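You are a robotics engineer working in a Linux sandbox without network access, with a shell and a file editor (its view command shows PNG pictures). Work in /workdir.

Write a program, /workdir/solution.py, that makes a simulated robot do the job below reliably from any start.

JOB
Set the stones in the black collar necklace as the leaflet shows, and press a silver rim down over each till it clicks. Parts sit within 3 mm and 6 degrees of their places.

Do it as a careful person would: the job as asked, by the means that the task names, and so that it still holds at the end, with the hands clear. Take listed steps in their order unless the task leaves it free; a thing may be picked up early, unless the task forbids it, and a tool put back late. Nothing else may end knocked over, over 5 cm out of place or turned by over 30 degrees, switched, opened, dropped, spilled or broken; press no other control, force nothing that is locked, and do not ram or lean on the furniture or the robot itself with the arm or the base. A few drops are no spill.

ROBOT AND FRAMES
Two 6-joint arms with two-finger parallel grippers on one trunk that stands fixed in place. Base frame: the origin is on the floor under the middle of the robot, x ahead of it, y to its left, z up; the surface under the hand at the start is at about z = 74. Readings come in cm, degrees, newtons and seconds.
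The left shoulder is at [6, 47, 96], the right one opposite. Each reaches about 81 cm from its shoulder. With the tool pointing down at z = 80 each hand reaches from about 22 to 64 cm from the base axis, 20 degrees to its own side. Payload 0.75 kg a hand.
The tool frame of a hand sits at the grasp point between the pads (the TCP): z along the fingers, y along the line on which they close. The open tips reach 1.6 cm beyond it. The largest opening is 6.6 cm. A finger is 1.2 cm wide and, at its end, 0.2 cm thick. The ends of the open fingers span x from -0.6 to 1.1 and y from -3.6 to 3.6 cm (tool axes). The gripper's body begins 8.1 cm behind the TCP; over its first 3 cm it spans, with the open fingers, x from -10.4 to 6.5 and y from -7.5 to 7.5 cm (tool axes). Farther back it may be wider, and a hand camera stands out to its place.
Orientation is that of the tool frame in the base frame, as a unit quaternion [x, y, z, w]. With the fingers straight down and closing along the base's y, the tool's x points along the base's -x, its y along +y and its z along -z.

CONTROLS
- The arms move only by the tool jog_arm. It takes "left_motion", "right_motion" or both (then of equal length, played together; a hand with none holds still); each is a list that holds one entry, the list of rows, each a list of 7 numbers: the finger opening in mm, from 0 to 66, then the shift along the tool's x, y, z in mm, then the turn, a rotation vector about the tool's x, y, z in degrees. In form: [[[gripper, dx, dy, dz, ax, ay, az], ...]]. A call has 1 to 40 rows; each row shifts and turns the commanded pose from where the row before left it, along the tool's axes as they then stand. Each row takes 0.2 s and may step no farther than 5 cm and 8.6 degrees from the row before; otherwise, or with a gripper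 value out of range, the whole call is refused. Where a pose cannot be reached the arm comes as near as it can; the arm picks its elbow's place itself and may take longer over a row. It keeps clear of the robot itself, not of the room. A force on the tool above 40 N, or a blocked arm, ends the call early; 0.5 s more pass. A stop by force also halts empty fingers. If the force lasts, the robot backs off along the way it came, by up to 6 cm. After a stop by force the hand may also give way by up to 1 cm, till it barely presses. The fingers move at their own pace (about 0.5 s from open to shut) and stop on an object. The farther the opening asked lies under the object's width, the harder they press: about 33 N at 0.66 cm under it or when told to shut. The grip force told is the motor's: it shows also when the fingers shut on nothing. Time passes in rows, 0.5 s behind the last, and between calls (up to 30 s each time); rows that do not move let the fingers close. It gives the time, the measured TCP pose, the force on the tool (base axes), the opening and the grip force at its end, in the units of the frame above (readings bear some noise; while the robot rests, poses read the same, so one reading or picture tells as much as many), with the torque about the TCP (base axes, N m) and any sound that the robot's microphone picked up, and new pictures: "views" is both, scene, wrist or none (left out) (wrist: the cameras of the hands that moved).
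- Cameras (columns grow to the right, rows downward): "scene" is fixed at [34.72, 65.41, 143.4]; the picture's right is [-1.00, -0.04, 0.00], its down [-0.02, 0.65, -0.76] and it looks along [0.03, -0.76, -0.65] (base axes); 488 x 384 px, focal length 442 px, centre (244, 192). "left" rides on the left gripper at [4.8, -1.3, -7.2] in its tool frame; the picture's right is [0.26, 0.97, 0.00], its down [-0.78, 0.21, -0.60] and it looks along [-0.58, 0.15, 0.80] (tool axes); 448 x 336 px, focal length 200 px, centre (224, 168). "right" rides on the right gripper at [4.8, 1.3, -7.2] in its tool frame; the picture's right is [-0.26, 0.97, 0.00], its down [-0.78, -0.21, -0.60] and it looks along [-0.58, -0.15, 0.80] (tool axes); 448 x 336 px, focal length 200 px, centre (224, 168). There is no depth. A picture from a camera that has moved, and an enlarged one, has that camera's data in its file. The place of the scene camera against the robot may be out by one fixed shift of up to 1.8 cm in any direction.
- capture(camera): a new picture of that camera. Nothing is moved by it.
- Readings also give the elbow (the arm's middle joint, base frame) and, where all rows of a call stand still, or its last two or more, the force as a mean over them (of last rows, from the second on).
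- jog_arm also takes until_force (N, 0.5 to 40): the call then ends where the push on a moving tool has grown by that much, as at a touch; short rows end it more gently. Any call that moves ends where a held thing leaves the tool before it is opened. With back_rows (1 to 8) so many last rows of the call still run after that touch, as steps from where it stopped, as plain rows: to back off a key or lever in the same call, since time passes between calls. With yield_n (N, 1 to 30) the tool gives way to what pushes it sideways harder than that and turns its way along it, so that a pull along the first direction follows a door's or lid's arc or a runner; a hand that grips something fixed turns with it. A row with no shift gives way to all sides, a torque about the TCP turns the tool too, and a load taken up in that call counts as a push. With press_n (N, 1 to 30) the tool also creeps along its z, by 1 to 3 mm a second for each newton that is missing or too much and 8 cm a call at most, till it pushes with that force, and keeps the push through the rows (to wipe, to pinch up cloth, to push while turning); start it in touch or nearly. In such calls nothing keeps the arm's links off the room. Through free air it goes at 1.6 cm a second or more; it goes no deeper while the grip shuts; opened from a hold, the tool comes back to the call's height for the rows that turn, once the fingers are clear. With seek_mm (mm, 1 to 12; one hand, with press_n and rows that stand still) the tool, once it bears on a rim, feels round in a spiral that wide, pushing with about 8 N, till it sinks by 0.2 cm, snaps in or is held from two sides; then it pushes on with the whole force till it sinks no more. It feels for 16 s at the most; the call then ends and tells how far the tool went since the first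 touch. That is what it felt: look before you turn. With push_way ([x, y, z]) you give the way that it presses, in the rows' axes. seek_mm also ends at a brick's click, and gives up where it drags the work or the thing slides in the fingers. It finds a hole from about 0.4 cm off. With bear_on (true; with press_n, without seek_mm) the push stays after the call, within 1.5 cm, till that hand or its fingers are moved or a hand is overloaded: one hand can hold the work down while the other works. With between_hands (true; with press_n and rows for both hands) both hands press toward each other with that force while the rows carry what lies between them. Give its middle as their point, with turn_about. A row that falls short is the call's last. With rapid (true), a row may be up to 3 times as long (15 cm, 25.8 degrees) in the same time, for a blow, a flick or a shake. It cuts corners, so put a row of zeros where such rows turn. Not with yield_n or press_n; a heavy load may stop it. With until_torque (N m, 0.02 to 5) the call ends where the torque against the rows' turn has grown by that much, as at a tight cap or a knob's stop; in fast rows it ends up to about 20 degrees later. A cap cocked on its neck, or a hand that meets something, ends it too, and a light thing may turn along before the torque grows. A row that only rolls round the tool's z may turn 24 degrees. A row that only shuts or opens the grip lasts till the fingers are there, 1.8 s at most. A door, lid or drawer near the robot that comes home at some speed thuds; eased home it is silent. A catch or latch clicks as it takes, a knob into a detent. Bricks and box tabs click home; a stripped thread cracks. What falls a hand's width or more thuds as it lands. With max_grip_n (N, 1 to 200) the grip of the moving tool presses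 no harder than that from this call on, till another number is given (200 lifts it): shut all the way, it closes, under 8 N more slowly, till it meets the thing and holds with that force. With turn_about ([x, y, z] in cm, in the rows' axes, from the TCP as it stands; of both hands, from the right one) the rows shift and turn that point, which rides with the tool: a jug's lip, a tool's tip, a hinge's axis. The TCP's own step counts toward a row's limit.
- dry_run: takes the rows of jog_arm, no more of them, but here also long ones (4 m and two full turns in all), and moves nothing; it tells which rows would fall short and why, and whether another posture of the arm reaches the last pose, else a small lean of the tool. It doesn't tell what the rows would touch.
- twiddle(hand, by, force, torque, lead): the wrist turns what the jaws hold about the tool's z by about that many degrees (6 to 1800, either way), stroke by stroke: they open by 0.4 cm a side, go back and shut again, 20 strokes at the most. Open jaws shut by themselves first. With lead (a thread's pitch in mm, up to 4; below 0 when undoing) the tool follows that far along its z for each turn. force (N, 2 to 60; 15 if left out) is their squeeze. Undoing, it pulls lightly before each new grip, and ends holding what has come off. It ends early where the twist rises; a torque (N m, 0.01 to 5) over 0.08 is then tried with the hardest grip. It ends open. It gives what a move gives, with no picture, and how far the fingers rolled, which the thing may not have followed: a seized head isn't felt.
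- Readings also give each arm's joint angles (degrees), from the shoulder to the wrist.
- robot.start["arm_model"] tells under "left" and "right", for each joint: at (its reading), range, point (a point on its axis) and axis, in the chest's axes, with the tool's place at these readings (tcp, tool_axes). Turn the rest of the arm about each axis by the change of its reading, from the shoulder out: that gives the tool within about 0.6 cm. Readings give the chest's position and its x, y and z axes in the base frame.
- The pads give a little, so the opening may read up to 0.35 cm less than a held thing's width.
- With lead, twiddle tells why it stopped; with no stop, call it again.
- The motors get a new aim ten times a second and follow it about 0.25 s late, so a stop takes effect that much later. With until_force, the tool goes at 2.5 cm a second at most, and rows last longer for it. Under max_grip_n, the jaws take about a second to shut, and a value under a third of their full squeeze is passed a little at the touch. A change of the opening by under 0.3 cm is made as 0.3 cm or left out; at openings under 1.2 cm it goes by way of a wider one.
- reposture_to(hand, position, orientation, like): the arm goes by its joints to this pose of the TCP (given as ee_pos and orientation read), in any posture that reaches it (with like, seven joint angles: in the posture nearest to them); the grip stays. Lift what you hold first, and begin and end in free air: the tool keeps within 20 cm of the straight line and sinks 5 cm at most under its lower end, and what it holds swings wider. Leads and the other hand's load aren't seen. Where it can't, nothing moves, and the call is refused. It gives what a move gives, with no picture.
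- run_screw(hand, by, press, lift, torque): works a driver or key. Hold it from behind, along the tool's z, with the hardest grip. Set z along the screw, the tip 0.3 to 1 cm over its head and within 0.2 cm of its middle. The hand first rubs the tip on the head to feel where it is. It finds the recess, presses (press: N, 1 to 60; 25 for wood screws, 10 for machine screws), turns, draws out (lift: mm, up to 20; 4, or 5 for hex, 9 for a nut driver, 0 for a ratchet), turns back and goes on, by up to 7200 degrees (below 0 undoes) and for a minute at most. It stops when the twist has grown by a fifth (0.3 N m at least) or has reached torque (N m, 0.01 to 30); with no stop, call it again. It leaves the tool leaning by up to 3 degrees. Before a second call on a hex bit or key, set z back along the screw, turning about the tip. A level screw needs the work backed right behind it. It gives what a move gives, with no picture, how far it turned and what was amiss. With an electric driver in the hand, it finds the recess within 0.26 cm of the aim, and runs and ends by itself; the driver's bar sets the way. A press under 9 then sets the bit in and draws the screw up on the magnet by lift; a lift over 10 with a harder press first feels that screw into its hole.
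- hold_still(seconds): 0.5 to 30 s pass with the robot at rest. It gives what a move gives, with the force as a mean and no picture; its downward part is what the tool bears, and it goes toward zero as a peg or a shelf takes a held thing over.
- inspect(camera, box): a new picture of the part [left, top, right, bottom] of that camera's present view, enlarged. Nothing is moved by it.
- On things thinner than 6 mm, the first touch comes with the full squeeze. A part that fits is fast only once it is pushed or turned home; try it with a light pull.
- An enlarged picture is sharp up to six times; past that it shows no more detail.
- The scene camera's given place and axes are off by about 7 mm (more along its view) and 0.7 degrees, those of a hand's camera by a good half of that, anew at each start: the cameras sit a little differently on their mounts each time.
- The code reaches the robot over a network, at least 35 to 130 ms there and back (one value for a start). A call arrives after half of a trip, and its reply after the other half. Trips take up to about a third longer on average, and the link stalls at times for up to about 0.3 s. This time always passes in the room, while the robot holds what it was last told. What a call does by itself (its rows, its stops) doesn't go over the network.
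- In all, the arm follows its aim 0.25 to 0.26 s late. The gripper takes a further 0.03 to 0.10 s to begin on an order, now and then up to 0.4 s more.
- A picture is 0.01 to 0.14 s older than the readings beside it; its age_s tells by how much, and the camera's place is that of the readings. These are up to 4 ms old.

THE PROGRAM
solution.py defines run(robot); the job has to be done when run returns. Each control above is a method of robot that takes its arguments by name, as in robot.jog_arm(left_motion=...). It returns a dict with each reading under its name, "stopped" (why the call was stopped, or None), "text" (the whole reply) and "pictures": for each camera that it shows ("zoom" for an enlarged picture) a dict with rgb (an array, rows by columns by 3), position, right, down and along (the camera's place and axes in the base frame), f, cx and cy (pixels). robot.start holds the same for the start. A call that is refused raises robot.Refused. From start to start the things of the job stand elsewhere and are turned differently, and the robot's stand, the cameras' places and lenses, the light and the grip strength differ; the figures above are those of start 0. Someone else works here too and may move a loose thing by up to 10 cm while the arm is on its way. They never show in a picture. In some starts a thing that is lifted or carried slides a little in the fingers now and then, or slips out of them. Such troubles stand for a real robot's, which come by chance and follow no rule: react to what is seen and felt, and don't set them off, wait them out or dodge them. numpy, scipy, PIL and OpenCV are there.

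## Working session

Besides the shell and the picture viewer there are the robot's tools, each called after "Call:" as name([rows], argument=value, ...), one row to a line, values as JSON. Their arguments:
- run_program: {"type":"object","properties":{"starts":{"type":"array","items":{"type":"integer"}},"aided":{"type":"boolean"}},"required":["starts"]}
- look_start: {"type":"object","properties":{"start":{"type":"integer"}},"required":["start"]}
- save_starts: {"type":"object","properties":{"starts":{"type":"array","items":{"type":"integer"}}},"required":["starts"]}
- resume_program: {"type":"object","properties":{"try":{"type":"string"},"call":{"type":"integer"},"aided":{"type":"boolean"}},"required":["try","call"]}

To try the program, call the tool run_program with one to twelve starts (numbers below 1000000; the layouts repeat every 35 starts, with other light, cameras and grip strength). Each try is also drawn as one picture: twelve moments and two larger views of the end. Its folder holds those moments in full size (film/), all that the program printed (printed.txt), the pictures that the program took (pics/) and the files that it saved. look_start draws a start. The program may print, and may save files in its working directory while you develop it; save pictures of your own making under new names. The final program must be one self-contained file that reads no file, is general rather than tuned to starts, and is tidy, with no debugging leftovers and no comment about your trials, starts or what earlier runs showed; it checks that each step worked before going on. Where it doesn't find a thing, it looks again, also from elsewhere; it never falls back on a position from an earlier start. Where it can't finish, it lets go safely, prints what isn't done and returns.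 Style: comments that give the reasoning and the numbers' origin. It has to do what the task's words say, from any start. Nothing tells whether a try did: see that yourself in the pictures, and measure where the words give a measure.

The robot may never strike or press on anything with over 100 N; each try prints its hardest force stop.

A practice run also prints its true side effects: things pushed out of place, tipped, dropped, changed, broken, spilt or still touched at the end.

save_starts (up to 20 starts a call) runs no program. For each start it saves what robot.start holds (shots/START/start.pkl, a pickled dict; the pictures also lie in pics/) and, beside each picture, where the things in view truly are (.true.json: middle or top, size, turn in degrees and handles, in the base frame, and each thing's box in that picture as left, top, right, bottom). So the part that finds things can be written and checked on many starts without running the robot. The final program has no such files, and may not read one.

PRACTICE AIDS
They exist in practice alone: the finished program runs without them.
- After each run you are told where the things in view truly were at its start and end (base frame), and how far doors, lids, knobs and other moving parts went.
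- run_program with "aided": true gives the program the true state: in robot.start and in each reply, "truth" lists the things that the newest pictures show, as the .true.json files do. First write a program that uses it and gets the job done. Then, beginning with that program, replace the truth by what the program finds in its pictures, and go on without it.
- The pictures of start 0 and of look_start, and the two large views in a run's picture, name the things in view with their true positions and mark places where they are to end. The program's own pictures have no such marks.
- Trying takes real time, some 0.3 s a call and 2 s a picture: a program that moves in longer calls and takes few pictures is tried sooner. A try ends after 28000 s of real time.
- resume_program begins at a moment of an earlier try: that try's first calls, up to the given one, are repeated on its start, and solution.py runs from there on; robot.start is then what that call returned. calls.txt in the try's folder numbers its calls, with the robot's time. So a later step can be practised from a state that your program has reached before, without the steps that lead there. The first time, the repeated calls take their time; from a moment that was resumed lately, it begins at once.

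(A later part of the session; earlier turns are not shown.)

```bash
cd /workdir/runs; f(){ grep -vE "^ *[0-9]+ +(over|refit take|collar|refit lift|lifted)" | sed 's/pad \[.*//; s/xy//g' | cut -c1-210; }; echo S0; sed -n 1,200p 024_start0/out.txt | f | head -34; echo S33; awk '$1>1520 && $1<1660' 024_start33/out.txt | f | head -24
```

```text
S0
  77 ready [ 57.77 -10.48  74.96] [ 0.5  0.2 -0.7 -0.5 -2.2  6.4] [ 1.7  0.6 -0.7 -6.8 -0.4 -3.3]
 137 survey [ 57.77 -10.48  74.96] 46 metea 34,3 T2 m8; tiblu 31,8 T170 m5; meyel 47,8 T11 m8; lapur 43,20 T1 m8; smred 48,26 T176 m4; tiblu 54,25 T3 m6; smgre 60,14 T5 m6; smrim 42,-3 T40 m8; smred 41,-22 T29 
 149  identify #17 large  T1 m16.3 | large  T179 m11.5 | large  T153 m-0.6 | large  T29 m-1.0 0.82/19.0 0.83/19.4
 149 examined True large purple stone [42.9 20.3 74.5] T0 <large [42.0, 20.6, 74.7] T0>
 149 PLAN large purple stone [42.9 20.3 74.5] T0 cup 0 left cost 15.6 slant -15 lean -15 
 161   took w -0.15 off 
 164   LAY [28.   -2.   74.36] tilt 0 lean -14 cost 15.6
 186   laid <large [27.4, -1.9, 74.7] T0> 
 186 PLAN large purple stone [28.  -2.1 74.5] T0 cup 0 right cost 2.6 slant 21 lean 21 
 204   took w -0.15 off 
 221   refit sits #29 0.59/17.7 [ 0.07 -0.08 -0.04] 4.5
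 221   SITS True large purple stone <large [49.1, -10.0, 76.2] T0>
 229  identify #30 medium T1 m10.9 | medium T179 m8.0 | medium T139 m0.8 | medium T151 m-0.7 0.71/15.9 0.77/15.9
 229 examined True medium teal stone [ 65.5 -25.   75.6] T0 <medium [64.9, -24.2, 75.7] T0>
 229 PLAN medium teal stone [ 65.5 -25.   75.6] T0 cup -27 right cost 3.0 slant 30 lean 30 
 241   took w -0.16 off 
 260   refit sits #38 0.43/16.3 [ 0.19 -0.05  0.04] 2.3
 260   SITS False medium teal stone <medium [50.0, -13.6, 76.1] T0>
 260 !! Trying again: the medium teal stone didn't go home.
 270  identify #39 medium T172 m2.3 | medium T12 m1.5 | medium T150 m0.8 | medium T139 m0.7 0.47/16.3 0.47/17.2
 270 examined True medium teal stone [ 50.6 -14.2  75.7] T172 <medium [50.0, -13.6, 76.1] T0>
 270 PLAN medium teal stone [ 50.6 -14.2  75.7] T172 cup -27 right cost 44.4 slant 126 lean -56 
 280   took w 0.25 off 
 284   LAY [ 54.   -28.    76.08] tilt -86 lean 38 cost 29.6
 286 !! Trying again: stopped in row 5 (right hand): the held thing left the tool; the commanded pose is now the measured one.
 294 survey [ 51.43 -18.    80.71] 13 metea 34,3 T2 m8; tiblu 31,8 T170 m5; meyel 46,8 T11 m8; smred 48,26 T176 m4; tiblu 54,25 T3 m6; smgre 59,14 T5 m6; smrim 42,-3 T40 m8; smred 41,-22 T29 m2; merim 42,-28 T4
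 304  identify #45 medium T20 m12.0 | medium T160 m7.2 | medium T151 m0.6 | medium T136 m0.0 0.76/17.1 0.77/16.0
 304 examined True medium teal stone [ 54.3 -16.5  75.9] T20 <medium [53.7, -15.9, 76.0] T19>
 304 PLAN medium teal stone [ 54.3 -16.5  75.9] T20 cup -27 right cost 21.5 slant -12 lean -32 
 315   took w -0.13 off 
 319   LAY [ 54.   -30.    75.46] tilt 0 lean -11 cost 14.4
 338   laid <medium [53.8, -29.2, 75.7] T0> 
 338 PLAN medium teal stone [ 54.2 -29.9  75.6] T0 cup -27 right cost 14.2 slant -12 lean -12 
 349   took w -0.13 off 
S33
1527  identify #282 tiny r T1 m9.5 | large  T0 m-5.3 | large  T164 m-8.9 | large  T135 m-12.2 0.62/18.7 0.68/18.9
1527 examined True tiny rim [ 54.  -30.9  74.4] T0 <tiny [53.9, -30.2, 74.4] T0>
1527 PLAN tiny rim [ 54.  -30.9  74.4] T0 cup -73.95 right cost 2.7 slant 27 lean 27 
1541   took w -0.09 off 
1572   press False 3:z-0.08,0.01,F11/8 8:z-0.13,0.04,F13/13 13:z-0.27,0.20,F8/15 17:z-0.30,0.25,F7/19 20:z-0.43,0.32,F22/22 23:z-0.45,0.34,F13/23 26:z-0.44,0.38,F6/26 29:z-0.45,0.40,F10/28 end [-0.35 -0.09 -0.4
1576   refit sits #293 0.71/15.0 [-0.02  0.09  0.09] 4.0
1576   SITS True tiny rim <tiny [49.9, -2.7, 76.1] T0>
1576 !! Trying again: the tiny rim didn't go home.
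1585  identify #294 tiny r T1 m10.6 | tiny r T33 m-3.0 | small  T18 m-3.0 | small  T151 m-4.7 0.67/18.6 0.70/18.7
1585 examined True tiny rim [ 28.5 -11.5  74.4] T0 <tiny [28.2, -11.5, 74.4] T0>
1585 PLAN tiny rim [ 28.5 -11.5  74.4] T0 cup -73.95 right cost 13.7 slant 24 lean 24 
1599   took w -0.06 off 
1621 !! Trying again: the tiny rim won't line up with its cup.
1622   LAY [ 30.   -12.    74.49] tilt 0 lean 24 cost 14.4
1639   laid  <tiny [29.7, -11.9, 74.4] T0>
1639 PLAN tiny rim [ 30.1 -11.8  74.4] T0 cup -73.95 right cost 13.6 slant 24 lean 24 
1647   took w -0.12 off 
```

```bash
cd /workdir/dev; ls -la . src; wc -l src/*; cat build.sh
```

```text
.:
total 76356
drwxr-xr-x 3 agent agent     4096 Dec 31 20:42 .
drwxr-xr-x 7 agent agent     4096 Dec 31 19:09 ..
-rw-r--r-- 1 agent agent      259 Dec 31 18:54 a1.py
-rw-r--r-- 1 agent agent     1916 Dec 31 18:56 a2.py
-rw-r--r-- 1 agent agent     1373 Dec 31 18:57 a3.py
-rw-r--r-- 1 agent agent     2282 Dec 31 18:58 a4.py
-rw-r--r-- 1 agent agent     1252 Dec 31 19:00 a5.py
-rw-r--r-- 1 agent agent      569 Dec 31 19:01 a6.py
-rw-r--r-- 1 agent agent      340 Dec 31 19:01 a7.py
-rw-r--r-- 1 agent agent      484 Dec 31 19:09 a8.py
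-rw-r--r-- 1 agent agent     1719 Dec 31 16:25 akin.py
-rwxr-xr-x 1 agent agent      382 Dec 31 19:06 build.sh
-rw-r--r-- 1 agent agent     1741 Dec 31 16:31 cal1.py
-rw-r--r-- 1 agent agent   125183 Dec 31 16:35 cal2.pkl
-rw-r--r-- 1 agent agent     3521 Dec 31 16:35 cal2.py
-rw-r--r-- 1 agent agent     1868 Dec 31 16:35 cal3.py
-rw-r--r-- 1 agent agent      196 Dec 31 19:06 core.py
-rw-r--r-- 1 agent agent      851 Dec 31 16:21 e1.py
-rw-r--r-- 1 agent agent      425 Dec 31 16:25 e2.py
-rw-r--r-- 1 agent agent      980 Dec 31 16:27 e3.py
-rw-r--r-- 1 agent agent      997 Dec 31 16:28 e4.py
-rw-r--r-- 1 agent agent     1196 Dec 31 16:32 e5.py
-rw-r--r-- 1 agent agent     3325 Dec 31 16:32 explib.py
-rw-r--r-- 1 agent agent     1031 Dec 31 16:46 f1.py
-rw-r--r-- 1 agent agent     1112 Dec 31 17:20 f10.py
-rw-r--r-- 1 agent agent      637 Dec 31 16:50 f2.py
-rw-r--r-- 1 agent agent      938 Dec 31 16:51 f3.py
-rw-r--r-- 1 agent agent      328 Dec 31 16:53 f4.py
-rw-r--r-- 1 agent agent     1095 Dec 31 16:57 f5.py
-rw-r--r-- 1 agent agent      617 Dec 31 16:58 f6.py
-rw-r--r-- 1 agent agent     1309 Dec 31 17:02 f7.py
-rw-r--r-- 1 agent agent     1329 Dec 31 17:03 f8.py
-rw-r--r-- 1 agent agent     2456 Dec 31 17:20 f9.py
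-rw-r--r-- 1 agent agent     2553 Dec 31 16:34 g1.py
-rw-r--r-- 1 agent agent      427 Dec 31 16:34 g2.py
-rw-r--r-- 1 agent agent     2117 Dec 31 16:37 g3.py
-rw-r--r-- 1 agent agent     2975 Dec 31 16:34 geo.py
-rw-r--r-- 1 agent agent     1493 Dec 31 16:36 k1.py
-rw-r--r-- 1 agent agent     1231 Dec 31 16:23 kin.py
-rw-r--r-- 1 agent agent   734219 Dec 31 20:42 m.png
-rw-r--r-- 1 agent agent  1278793 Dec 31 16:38 m1.png
-rw-r--r-- 1 agent agent      829 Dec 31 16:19 mont.py
-rw-r--r-- 1 agent agent      655 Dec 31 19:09 o1.txt
-rw-r--r-- 1 agent agent      642 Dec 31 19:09 o2.txt
-rw-r--r-- 1 agent agent     2563 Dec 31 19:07 p1.py
-rw-r--r-- 1 agent agent     1103 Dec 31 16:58 plot.py
-rw-r--r-- 1 agent agent      545 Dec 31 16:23 pm.py
-rw-r--r-- 1 agent agent  3513157 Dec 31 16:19 scenes0.png
-rw-r--r-- 1 agent agent  3639773 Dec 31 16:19 scenes1.png
-rw-r--r-- 1 agent agent  3224868 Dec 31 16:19 scenes2.png
-rw-r--r-- 1 agent agent      780 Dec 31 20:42 show.py
-rw-r--r-- 1 agent agent      386 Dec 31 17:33 sm.py
drwxr-xr-x 2 agent agent     4096 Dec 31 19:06 src
-rw-r--r-- 1 agent agent      969 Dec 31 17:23 t1.py
-rw-r--r-- 1 agent agent      787 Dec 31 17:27 t2.py
-rw-r--r-- 1 agent agent      626 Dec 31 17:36 t3.py
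-rw-r--r-- 1 agent agent      490 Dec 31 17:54 t4.py
-rw-r--r-- 1 agent agent      646 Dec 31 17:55 t5.py
-rw-r--r-- 1 agent agent     1239 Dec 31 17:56 t6.py
-rw-r--r-- 1 agent agent     1376 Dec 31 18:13 t7.py
-rw-r--r-- 1 agent agent      631 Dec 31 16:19 truth.py
-rw-r--r-- 1 agent agent     1262 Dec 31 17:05 v1.py
-rw-r--r-- 1 agent agent     4313 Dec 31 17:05 v2.py
-rw-r--r-- 1 agent agent      313 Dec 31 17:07 v3.py
-rw-r--r-- 1 agent agent      264 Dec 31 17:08 v4.py
-rw-r--r-- 1 agent agent 32639893 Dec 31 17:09 v5.pkl
-rw-r--r-- 1 agent agent     3184 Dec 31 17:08 v5.py
-rw-r--r-- 1 agent agent 32668750 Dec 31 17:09 v6.pkl
-rw-r--r-- 1 agent agent     2331 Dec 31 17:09 v6.py
-rw-r--r-- 1 agent agent     1635 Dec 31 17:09 v7.py
-rw-r--r-- 1 agent agent      444 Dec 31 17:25 v8.py
-rw-r--r-- 1 agent agent     1223 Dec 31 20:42 vis.py
-rw-r--r-- 1 agent agent     1014 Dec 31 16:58 x10.py
-rw-r--r-- 1 agent agent     2063 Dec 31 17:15 x11.py
-rw-r--r-- 1 agent agent     2534 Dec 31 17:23 x12.py
-rw-r--r-- 1 agent agent     5115 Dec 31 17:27 x13.py
-rw-r--r-- 1 agent agent     5560 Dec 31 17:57 x14.py
-rw-r--r-- 1 agent agent     1148 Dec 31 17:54 x15.py
-rw-r--r-- 1 agent agent     5004 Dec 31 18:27 x16.py
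-rw-r--r-- 1 agent agent     2033 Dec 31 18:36 x17.py
-rw-r--r-- 1 agent agent     4705 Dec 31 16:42 x6.py
-rw-r--r-- 1 agent agent     1226 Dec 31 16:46 x7.py
-rw-r--r-- 1 agent agent      746 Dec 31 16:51 x8.py
-rw-r--r-- 1 agent agent     1083 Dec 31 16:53 x9.py
-rw-r--r-- 1 agent agent     3211 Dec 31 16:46 xlib.py
-rw-r--r-- 1 agent agent     4834 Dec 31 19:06 xlog.py
-rw-r--r-- 1 agent agent     1951 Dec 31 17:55 xsetup.py

src:
total 120
drwxr-xr-x 2 agent agent  4096 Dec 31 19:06 .
drwxr-xr-x 3 agent agent  4096 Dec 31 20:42 ..
-rw-r--r-- 1 agent agent   158 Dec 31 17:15 00_head.py
-rw-r--r-- 1 agent agent  3481 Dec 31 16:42 10_kin.py
-rw-r--r-- 1 agent agent   925 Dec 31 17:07 15_shapes_hand.py
-rw-r--r-- 1 agent agent 10491 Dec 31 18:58 20_vision.py
-rw-r--r-- 1 agent agent  5984 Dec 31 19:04 25_shapes.py
-rw-r--r-- 1 agent agent  9507 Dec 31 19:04 30_arm.py
-rw-r--r-- 1 agent agent 10874 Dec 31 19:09 35_room.py
-rw-r--r-- 1 agent agent  3283 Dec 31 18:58 40_calibrate.py
-rw-r--r-- 1 agent agent  8073 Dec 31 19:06 50_find.py
-rw-r--r-- 1 agent agent 10271 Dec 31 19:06 60_plan.py
-rw-r--r-- 1 agent agent  8440 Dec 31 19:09 70_eyes.py
-rw-r--r-- 1 agent agent 10081 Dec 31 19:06 80_hands.py
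-rw-r--r-- 1 agent agent  6908 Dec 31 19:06 90_main.py
    6 src/00_head.py
   83 src/10_kin.py
   14 src/15_shapes_hand.py
  210 src/20_vision.py
  115 src/25_shapes.py
  178 src/30_arm.py
  221 src/35_room.py
   67 src/40_calibrate.py
  137 src/50_find.py
  189 src/60_plan.py
  162 src/70_eyes.py
  220 src/80_hands.py
  154 src/90_main.py
 1756 total
#!/bin/bash
# usage: build.sh [extra.py ...]  -> /workdir/solution.py  (no extras = final program; xlog.py = logging)
cd /workdir/dev; python3 - "$@" <<'PY'
import glob,sys
fs=sorted(glob.glob('src/[0-9]*.py'))+sys.argv[1:]
open('../solution.py','w').write('\n\n\n'.join(open(f).read().strip('\n') for f in fs)+'\n')
PY
python3 -m py_compile ../solution.py && rm -rf ../__pycache__
```

```bash
cd /workdir/dev; cat src/00_head.py src/10_kin.py src/15_shapes_hand.py src/20_vision.py
```

```text
from dataclasses import dataclass, field

import cv2
import numpy as np
from scipy.optimize import least_squares
from scipy.spatial.transform import Rotation
# ---------------------------------------------------------------- kinematics
# Link lengths, the bend of the upper arm and the ranges follow from robot.start["arm_model"].
# The arm has six joints; the third of the seven readings is always zero.
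UPPER_ARM, UPPER_BEND, FOREARM, HAND = 30.585, 11.227, 30.0, 19.974
Q_MIN = np.array([-175., -104, 2, -175, -105, -175])
Q_MAX = np.array([175., 70, 178, 175, 126, 175])
REAL_JOINTS = [0, 1, 3, 4, 5, 6]
MIRROR = {"left": -1, "right": 1}
SHOULDER = {"left": np.array([6., 47, 96]), "right": np.array([6., -47, 96])}
UP = np.array([0., 0, 1])


def turn(axis, degrees):
    """Rotation matrices about base axis 0, 1 or 2; takes arrays of angles too."""
    a = np.radians(degrees)
    i, j = (axis + 1) % 3, (axis + 2) % 3
    m = np.zeros(np.shape(a) + (3, 3))
    m[..., axis, axis] = 1
    m[..., i, i] = m[..., j, j] = np.cos(a)
    m[..., j, i] = np.sin(a)
    m[..., i, j] = -np.sin(a)
    return m


def rotation(vector):
    """Rotation matrix of a rotation vector in degrees."""
    return cv2.Rodrigues(np.radians(np.asarray(vector, float)))[0]


def rotation_vector(matrix):
    return Rotation.from_matrix(matrix).as_rotvec(degrees=True)


def unit(v):
    v = np.asarray(v, float)
    return v / (np.linalg.norm(v, axis=-1, keepdims=True) + 1e-12)


def angle_between(a, b):
    return np.degrees(np.arccos(np.clip(np.sum(unit(a) * unit(b), -1), -1, 1)))


def links(side, q):
    """Elbow, wrist centre, TCP and tool axes for joint angles q (one set or many)."""
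    q, m = np.asarray(q, float), MIRROR[side]
    waist = turn(2, m * q[..., 0])
    forearm = waist @ turn(1, q[..., 1] + q[..., 2])
    axes = forearm @ turn(2, m * q[..., 3]) @ turn(1, q[..., 4]) @ turn(2, m * q[..., 5])
    elbow = SHOULDER[side] + UPPER_ARM * (waist @ turn(1, q[..., 1] + UPPER_BEND))[..., 2]
    wrist = elbow + FOREARM * forearm[..., 2]
    return elbow, wrist, wrist + HAND * axes[..., 2], axes


def forward(side, q):
    return links(side, q)[2:]


def inverse(side, position, axes):
    """Joint angles with the elbow up and the wrist bent down; NaN where out of reach."""
    m = MIRROR[side]
    w = position - HAND * axes[..., 2] - SHOULDER[side]
    cosine = (np.sum(w * w, -1) - UPPER_ARM ** 2 - FOREARM ** 2) / (2 * UPPER_ARM * FOREARM)
    bend = np.arccos(np.where(abs(cosine) <= 1, cosine, np.nan))
    heading = np.degrees(np.arctan2(w[..., 1], w[..., 0]))
    shoulder = np.degrees(np.arctan2(np.hypot(w[..., 0], w[..., 1]), w[..., 2])
                          - np.arctan2(FOREARM * np.sin(bend), UPPER_ARM + FOREARM * cosine)) - UPPER_BEND
    elbow = np.degrees(bend) + UPPER_BEND
    r = np.swapaxes(turn(2, heading) @ turn(1, shoulder + elbow), -1, -2) @ axes
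    wrist = np.degrees([m * np.arctan2(r[..., 1, 2], r[..., 0, 2]), np.arccos(np.clip(r[..., 2, 2], -1, 1)),
                        m * np.arctan2(r[..., 2, 1], -r[..., 2, 0])])
    return np.stack([m * heading, shoulder, elbow, *wrist], -1)


def jacobian(side, q):
    """Shift (cm) and turn (degrees) of the tool per degree of each joint."""
    position, axes = forward(side, q + np.vstack([np.zeros(6), 1e-3 * np.eye(6)]))
    return np.vstack([(position[1:] - position[0]).T, rotation_vector(axes[1:] @ axes[0].T).T]) / 1e-3


def tool_axes(heading, lean):
    """Fingers down, closing level and leaning toward the heading; a positive lean raises the camera."""
    return turn(2, heading) @ turn(1, 180 - np.asarray(lean, float)) @ turn(2, 180)

# ---------------------------------------------------------------- the hand's shape
# Measured in enlarged wrist pictures at several openings: the finger ends in an edge from x = -0.145 to
# 0.845 that is 0.164 thick; the slopes say how its four sides run back from there, per cm along -z.
TIP_Z, TIP_BACK, TIP_FRONT, TIP_THICK = 1.6, -.145, .845, .164
SLOPE_FRONT, SLOPE_BACK, SLOPE_OUTER, SLOPE_INNER = .19, .334, .46, .092


def finger_section(side, opening, back, margin=0.):
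    """The four corners of one finger (side is 1 or -1), that far behind its end, in the tool frame."""
    inner = opening / 2 - .01
    return np.array([[x, side * y, TIP_Z - back + (margin if back == 0 else 0)]
                     for x in (TIP_BACK - SLOPE_BACK * back - margin, TIP_FRONT + SLOPE_FRONT * back + margin)
                     for y in (inner + SLOPE_INNER * back - margin, inner + TIP_THICK + SLOPE_OUTER * back + margin)])

# ---------------------------------------------------------------- pictures and outline fitting
# Everything is found by laying the outline of a known shape over a picture. An outline is a tuple of
# points, their tangents and the length that each point stands for. A pose is (position, axes).
ORIGIN = np.zeros(3), np.eye(3)


def shifted(pose, twist):
    """The pose shifted (cm) and turned about its own origin (degrees), both in base axes."""
    return pose[0] + twist[:3], rotation(twist[3:]) @ pose[1]


def twist_between(pose, other):
    return np.r_[other[0] - pose[0], rotation_vector(other[1] @ pose[1].T)]


def compose(outer, inner):
    return outer[0] + outer[1] @ inner[0], outer[1] @ inner[1]


def relative(outer, pose):
    return outer[1].T @ (pose[0] - outer[0]), outer[1].T @ pose[1]


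def polyline(points, spacing):
    """Outline along the straight pieces between the points."""
    pieces = []
    for a, b in zip(points[:-1], points[1:]):
        a, b = np.asarray(a, float), np.asarray(b, float)
        n = int(np.ceil(np.linalg.norm(b - a) / spacing))
        pieces.append((a + np.outer((np.arange(n) + .5) / n, b - a), np.tile(unit(b - a), (n, 1)),
                       np.full(n, np.linalg.norm(b - a) / n)))
    return joined(pieces)


def circle(centre, radius, spacing):
    n = int(np.ceil(2 * np.pi * radius / spacing))
    a = (np.arange(n) + .5) * 2 * np.pi / n
    return (centre + radius * np.c_[np.cos(a), np.sin(a), 0 * a], np.c_[-np.sin(a), np.cos(a), 0 * a],
            np.full(n, 2 * np.pi * radius / n))


def joined(outlines):
    return tuple(np.concatenate(column) for column in zip(*outlines))


def only(outline, keep):
    return tuple(column[keep] for column in outline)


def placed(outline, pose):
    return outline[0] @ pose[1].T + pose[0], outline[1] @ pose[1].T, outline[2]


def lookup(image, pixels):
    """Values of an image between its pixels; pixels has the shape (rows, columns, 2)."""
    return cv2.remap(image, pixels.astype(np.float32), None, cv2.INTER_LINEAR, borderMode=cv2.BORDER_REPLICATE)


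class Picture:
    """A picture with its camera's pose and a mask of what the fingers leave free."""

    def __init__(self, shot, pose):
        self.rgb = np.ascontiguousarray(shot["rgb"])
        self.focal = shot["f"]
        self.centre = np.array([shot["cx"], shot["cy"]]) - .5
        self.pose = pose
        self.smooth = cv2.GaussianBlur(self.rgb.astype(np.float32), (0, 0), .8)
        self.free = np.zeros(self.rgb.shape[:2], np.uint8)
        self.free[3:-3, 3:-3] = 1
        self.fields = {}

    def block(self, corners):
        """Mask out the convex hull of these points."""
        pixels = np.clip(self.project(corners), -2e4, 2e4).astype(np.int32)
        cv2.fillConvexPoly(self.free, cv2.convexHull(pixels), 0)

    def project(self, points):
        v = (points - self.pose[0]) @ self.pose[1]
        return v[..., :2] / np.maximum(v[..., 2:], .3) * self.focal + self.centre

    def ray(self, pixel):
        v = (np.asarray(pixel, float) - self.centre) / self.focal
        return unit(np.concatenate([v, np.ones(v.shape[:-1] + (1,))], -1) @ self.pose[1].T)

    def at_height(self, pixel, z):
        ray = self.ray(pixel)
        return self.pose[0] + ray * (z - self.pose[0][2]) / np.minimum(ray[..., 2:], -1e-3)

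    def scale(self, point):
        """Pixels per cm at that point."""
        return self.focal / max((point - self.pose[0]) @ self.pose[1][:, 2], .3)

    def shows(self, points):
        u, v = np.clip(self.project(points), 0, np.array(self.free.shape[::-1]) - 1).round().astype(int).T
        return self.free[v, u] > 0

    def trace(self, outline):
        """Pixels, unit normals and lengths (pixels) of an outline."""
        pixels = self.project(outline[0])
        along = (self.project(outline[0] + .01 * outline[1]) - pixels) * 100
        return pixels, unit(along)[:, ::-1] * [1, -1], np.linalg.norm(along, axis=1) * outline[2]

    def edges(self, pixels, normals, reach):
        """The best edge within reach along each normal: its offset and its contrast (0 for none)."""
        steps = np.arange(-np.ceil(reach) - 1, np.ceil(reach) + 1.1, .5)
        line = pixels[:, None] + steps[:, None] * normals[:, None]
        along = normals[:, None, ::-1] * [1, -1]
        profile = sum(lookup(self.smooth, line + k * along) for k in (-1.5, 0, 1.5)) / 3
        slope = np.linalg.norm(profile[:, 2:] - profile[:, :-2], axis=2) / (profile.mean((1, 2))[:, None] + 20)
        before, middle, after = slope[:, :-2], slope[:, 1:-1], slope[:, 2:]
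        steps = steps[2:-2]
        merit = np.sqrt(np.minimum(middle, .3)) * np.exp(-(steps / reach) ** 2) * (middle >= before) * (middle > after)
        best = np.arange(len(pixels)), merit.argmax(1)
        a, b, c = before[best], middle[best], after[best]
        offsets = steps[best[1]] + .25 * np.clip((a - c) / (a - 2 * b + c - 1e-9), -1, 1)
        return offsets, np.where(merit[best] > 0, b, 0)

    def field(self, cell):
        """Edge directions as doubled angles on a grid of so many pixels: near 1 in size on a clear edge."""
        if cell not in self.fields:
            tone = cv2.GaussianBlur(np.log(self.smooth + 20), (0, 0), .6 * cell)
            dx, dy = (cv2.Sobel(tone, cv2.CV_32F, *d, scale=cell / 8)[::cell, ::cell] for d in ((1, 0), (0, 1)))
            doubled = np.dstack([(dx * dx - dy * dy).sum(2), 2 * (dx * dy).sum(2)])
            size = np.linalg.norm(doubled, axis=2)
            # Only what stands out against its surroundings counts, so soft shadows drop out.
            self.fields[cell] = doubled / (size + .025 ** 2 + .6 * cv2.GaussianBlur(size, (0, 0), 2))[..., None]
        return self.fields[cell] * self.free[::cell, ::cell, None]

    def scores(self, outlines, reach, cell):
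        """For each outline a map of the edge length that it covers when shifted by up to reach pixels."""
        n, field = int(np.ceil(reach / cell)), self.field(cell)
        limit = np.array(field.shape[1::-1]) + n
        field = np.pad(field, ((2 * n, 2 * n), (2 * n, 2 * n), (0, 0)))
        for outline in outlines:
            pixels, normals, lengths = self.trace(outline)
            cells = np.round(pixels / cell).astype(int)
            near = ((cells >= -n) & (cells < limit)).all(1)
            if not near.any():
                yield np.zeros((2 * n + 1, 2 * n + 1))
                continue
            cells, (x, y) = cells[near], normals[near].T
            low, high = cells.min(0), cells.max(0) + 1
            template = np.zeros((*(high - low)[::-1], 2), np.float32)
            np.add.at(template, tuple((cells - low).T[::-1]), np.c_[x * x - y * y, 2 * x * y] * lengths[near, None])
            yield cv2.matchTemplate(field[low[1] + n:high[1] + 3 * n, low[0] + n:high[0] + 3 * n], template, cv2.TM_CCORR)

    def slide(self, outline_at, poses, reach, cell):
        """Shift each pose across the view, by up to reach cm, to where it fits best; gives the scores and the poses."""
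        merits, found = [], []
        maps = self.scores([outline_at(pose) for pose in poses], reach * self.scale(poses[0][0]), cell)
        for (position, axes), scores in zip(poses, maps):
            shift = (np.array(cv2.minMaxLoc(scores)[3]) - len(scores) // 2) * cell
            merits.append(scores.max() / self.scale(poses[0][0]))
            found.append((position + self.pose[1][:, :2] @ shift / self.scale(position), axes))
        return np.array(merits), found

    def best_slide(self, outline_at, poses, reach, cell):
        merits, found = self.slide(outline_at, poses, reach, cell)
        return found[merits.argmax()]

    def levelled(self, middle, half_width, scale):
        """The view round a point as if the camera looked straight down, with so many pixels to the cm there."""
        size, height = int(2 * half_width * scale), self.pose[0][2] - middle[2]
        axes = turn(0, 180)
        centre = size / 2 - (middle - self.pose[0]) @ axes[:, :2] * scale
        grid = np.stack(np.meshgrid(*[np.arange(size) + .5] * 2), -1)
        pixels = self.project(self.pose[0] + np.dstack([(grid - centre) / scale, np.full((size, size), height)]) @ axes.T)
        rgb = cv2.GaussianBlur(self.rgb, (0, 0), max(.4 * self.scale(middle) / scale, .1))
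        level = Picture(dict(rgb=lookup(rgb, pixels), f=scale * height, cx=centre[0], cy=centre[1]), (self.pose[0], axes))
        level.free = cv2.erode(lookup(self.free, pixels), np.ones((3, 3)))
        return level


@dataclass
class Fit:
    pose: tuple
    information: np.ndarray  # of the twist, from the edges alone
    length: float            # cm of outline in view
    matched: float           # cm of it that lie on an edge


def align(picture, outline_at, pose, spread, reaches, expected=None):
    """Pull a rigid outline onto the picture's edges; spread is how far (cm, degrees) it may lie from expected."""
    expected = expected or pose
    prior = np.diag(1 / np.square(spread)) if np.ndim(spread) == 1 else np.linalg.inv(spread)
    for reach in reaches:
        outline = outline_at(pose)
        outline = only(outline, picture.shows(outline[0]))
        if len(outline[0]) < 8:
            return Fit(pose, np.zeros((6, 6)), 0, 0)
        pixels, normals, lengths = picture.trace(outline)
        offsets, contrast = picture.edges(pixels, normals, reach)
        local = (outline[0] - picture.pose[0]) @ picture.pose[1]
        pull = np.c_[normals, -(normals * local[:, :2]).sum(1) / local[:, 2]] * picture.focal / local[:, 2:]
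        pull = pull @ picture.pose[1].T
        slopes = np.c_[pull, np.radians(np.cross(outline[0] - pose[0], pull))]
        # Edge errors hang together over some 20 pixels, so that length counts as one sample of 0.5 pixels.
        clear = contrast ** 2 / (contrast ** 2 + .03 ** 2)
        trust = clear * lengths / 20 / .5 ** 2
        off, twist = twist_between(expected, pose), np.zeros(6)
        for _ in range(4):
            miss = offsets - slopes @ twist
            weights = trust / (1 + (miss / max(.6, reach / 3)) ** 2) ** 2
            information = slopes.T @ (slopes * weights[:, None])
            twist = np.linalg.solve(information + prior, slopes.T @ (weights * offsets) - prior @ off)
        pose = shifted(pose, twist)
    near = np.exp(-((offsets - slopes @ twist) / max(1.2, reach / 2)) ** 2)
    scale = picture.scale(pose[0])
    return Fit(pose, information, lengths.sum() / scale, (clear * near * lengths).sum() / scale)
```

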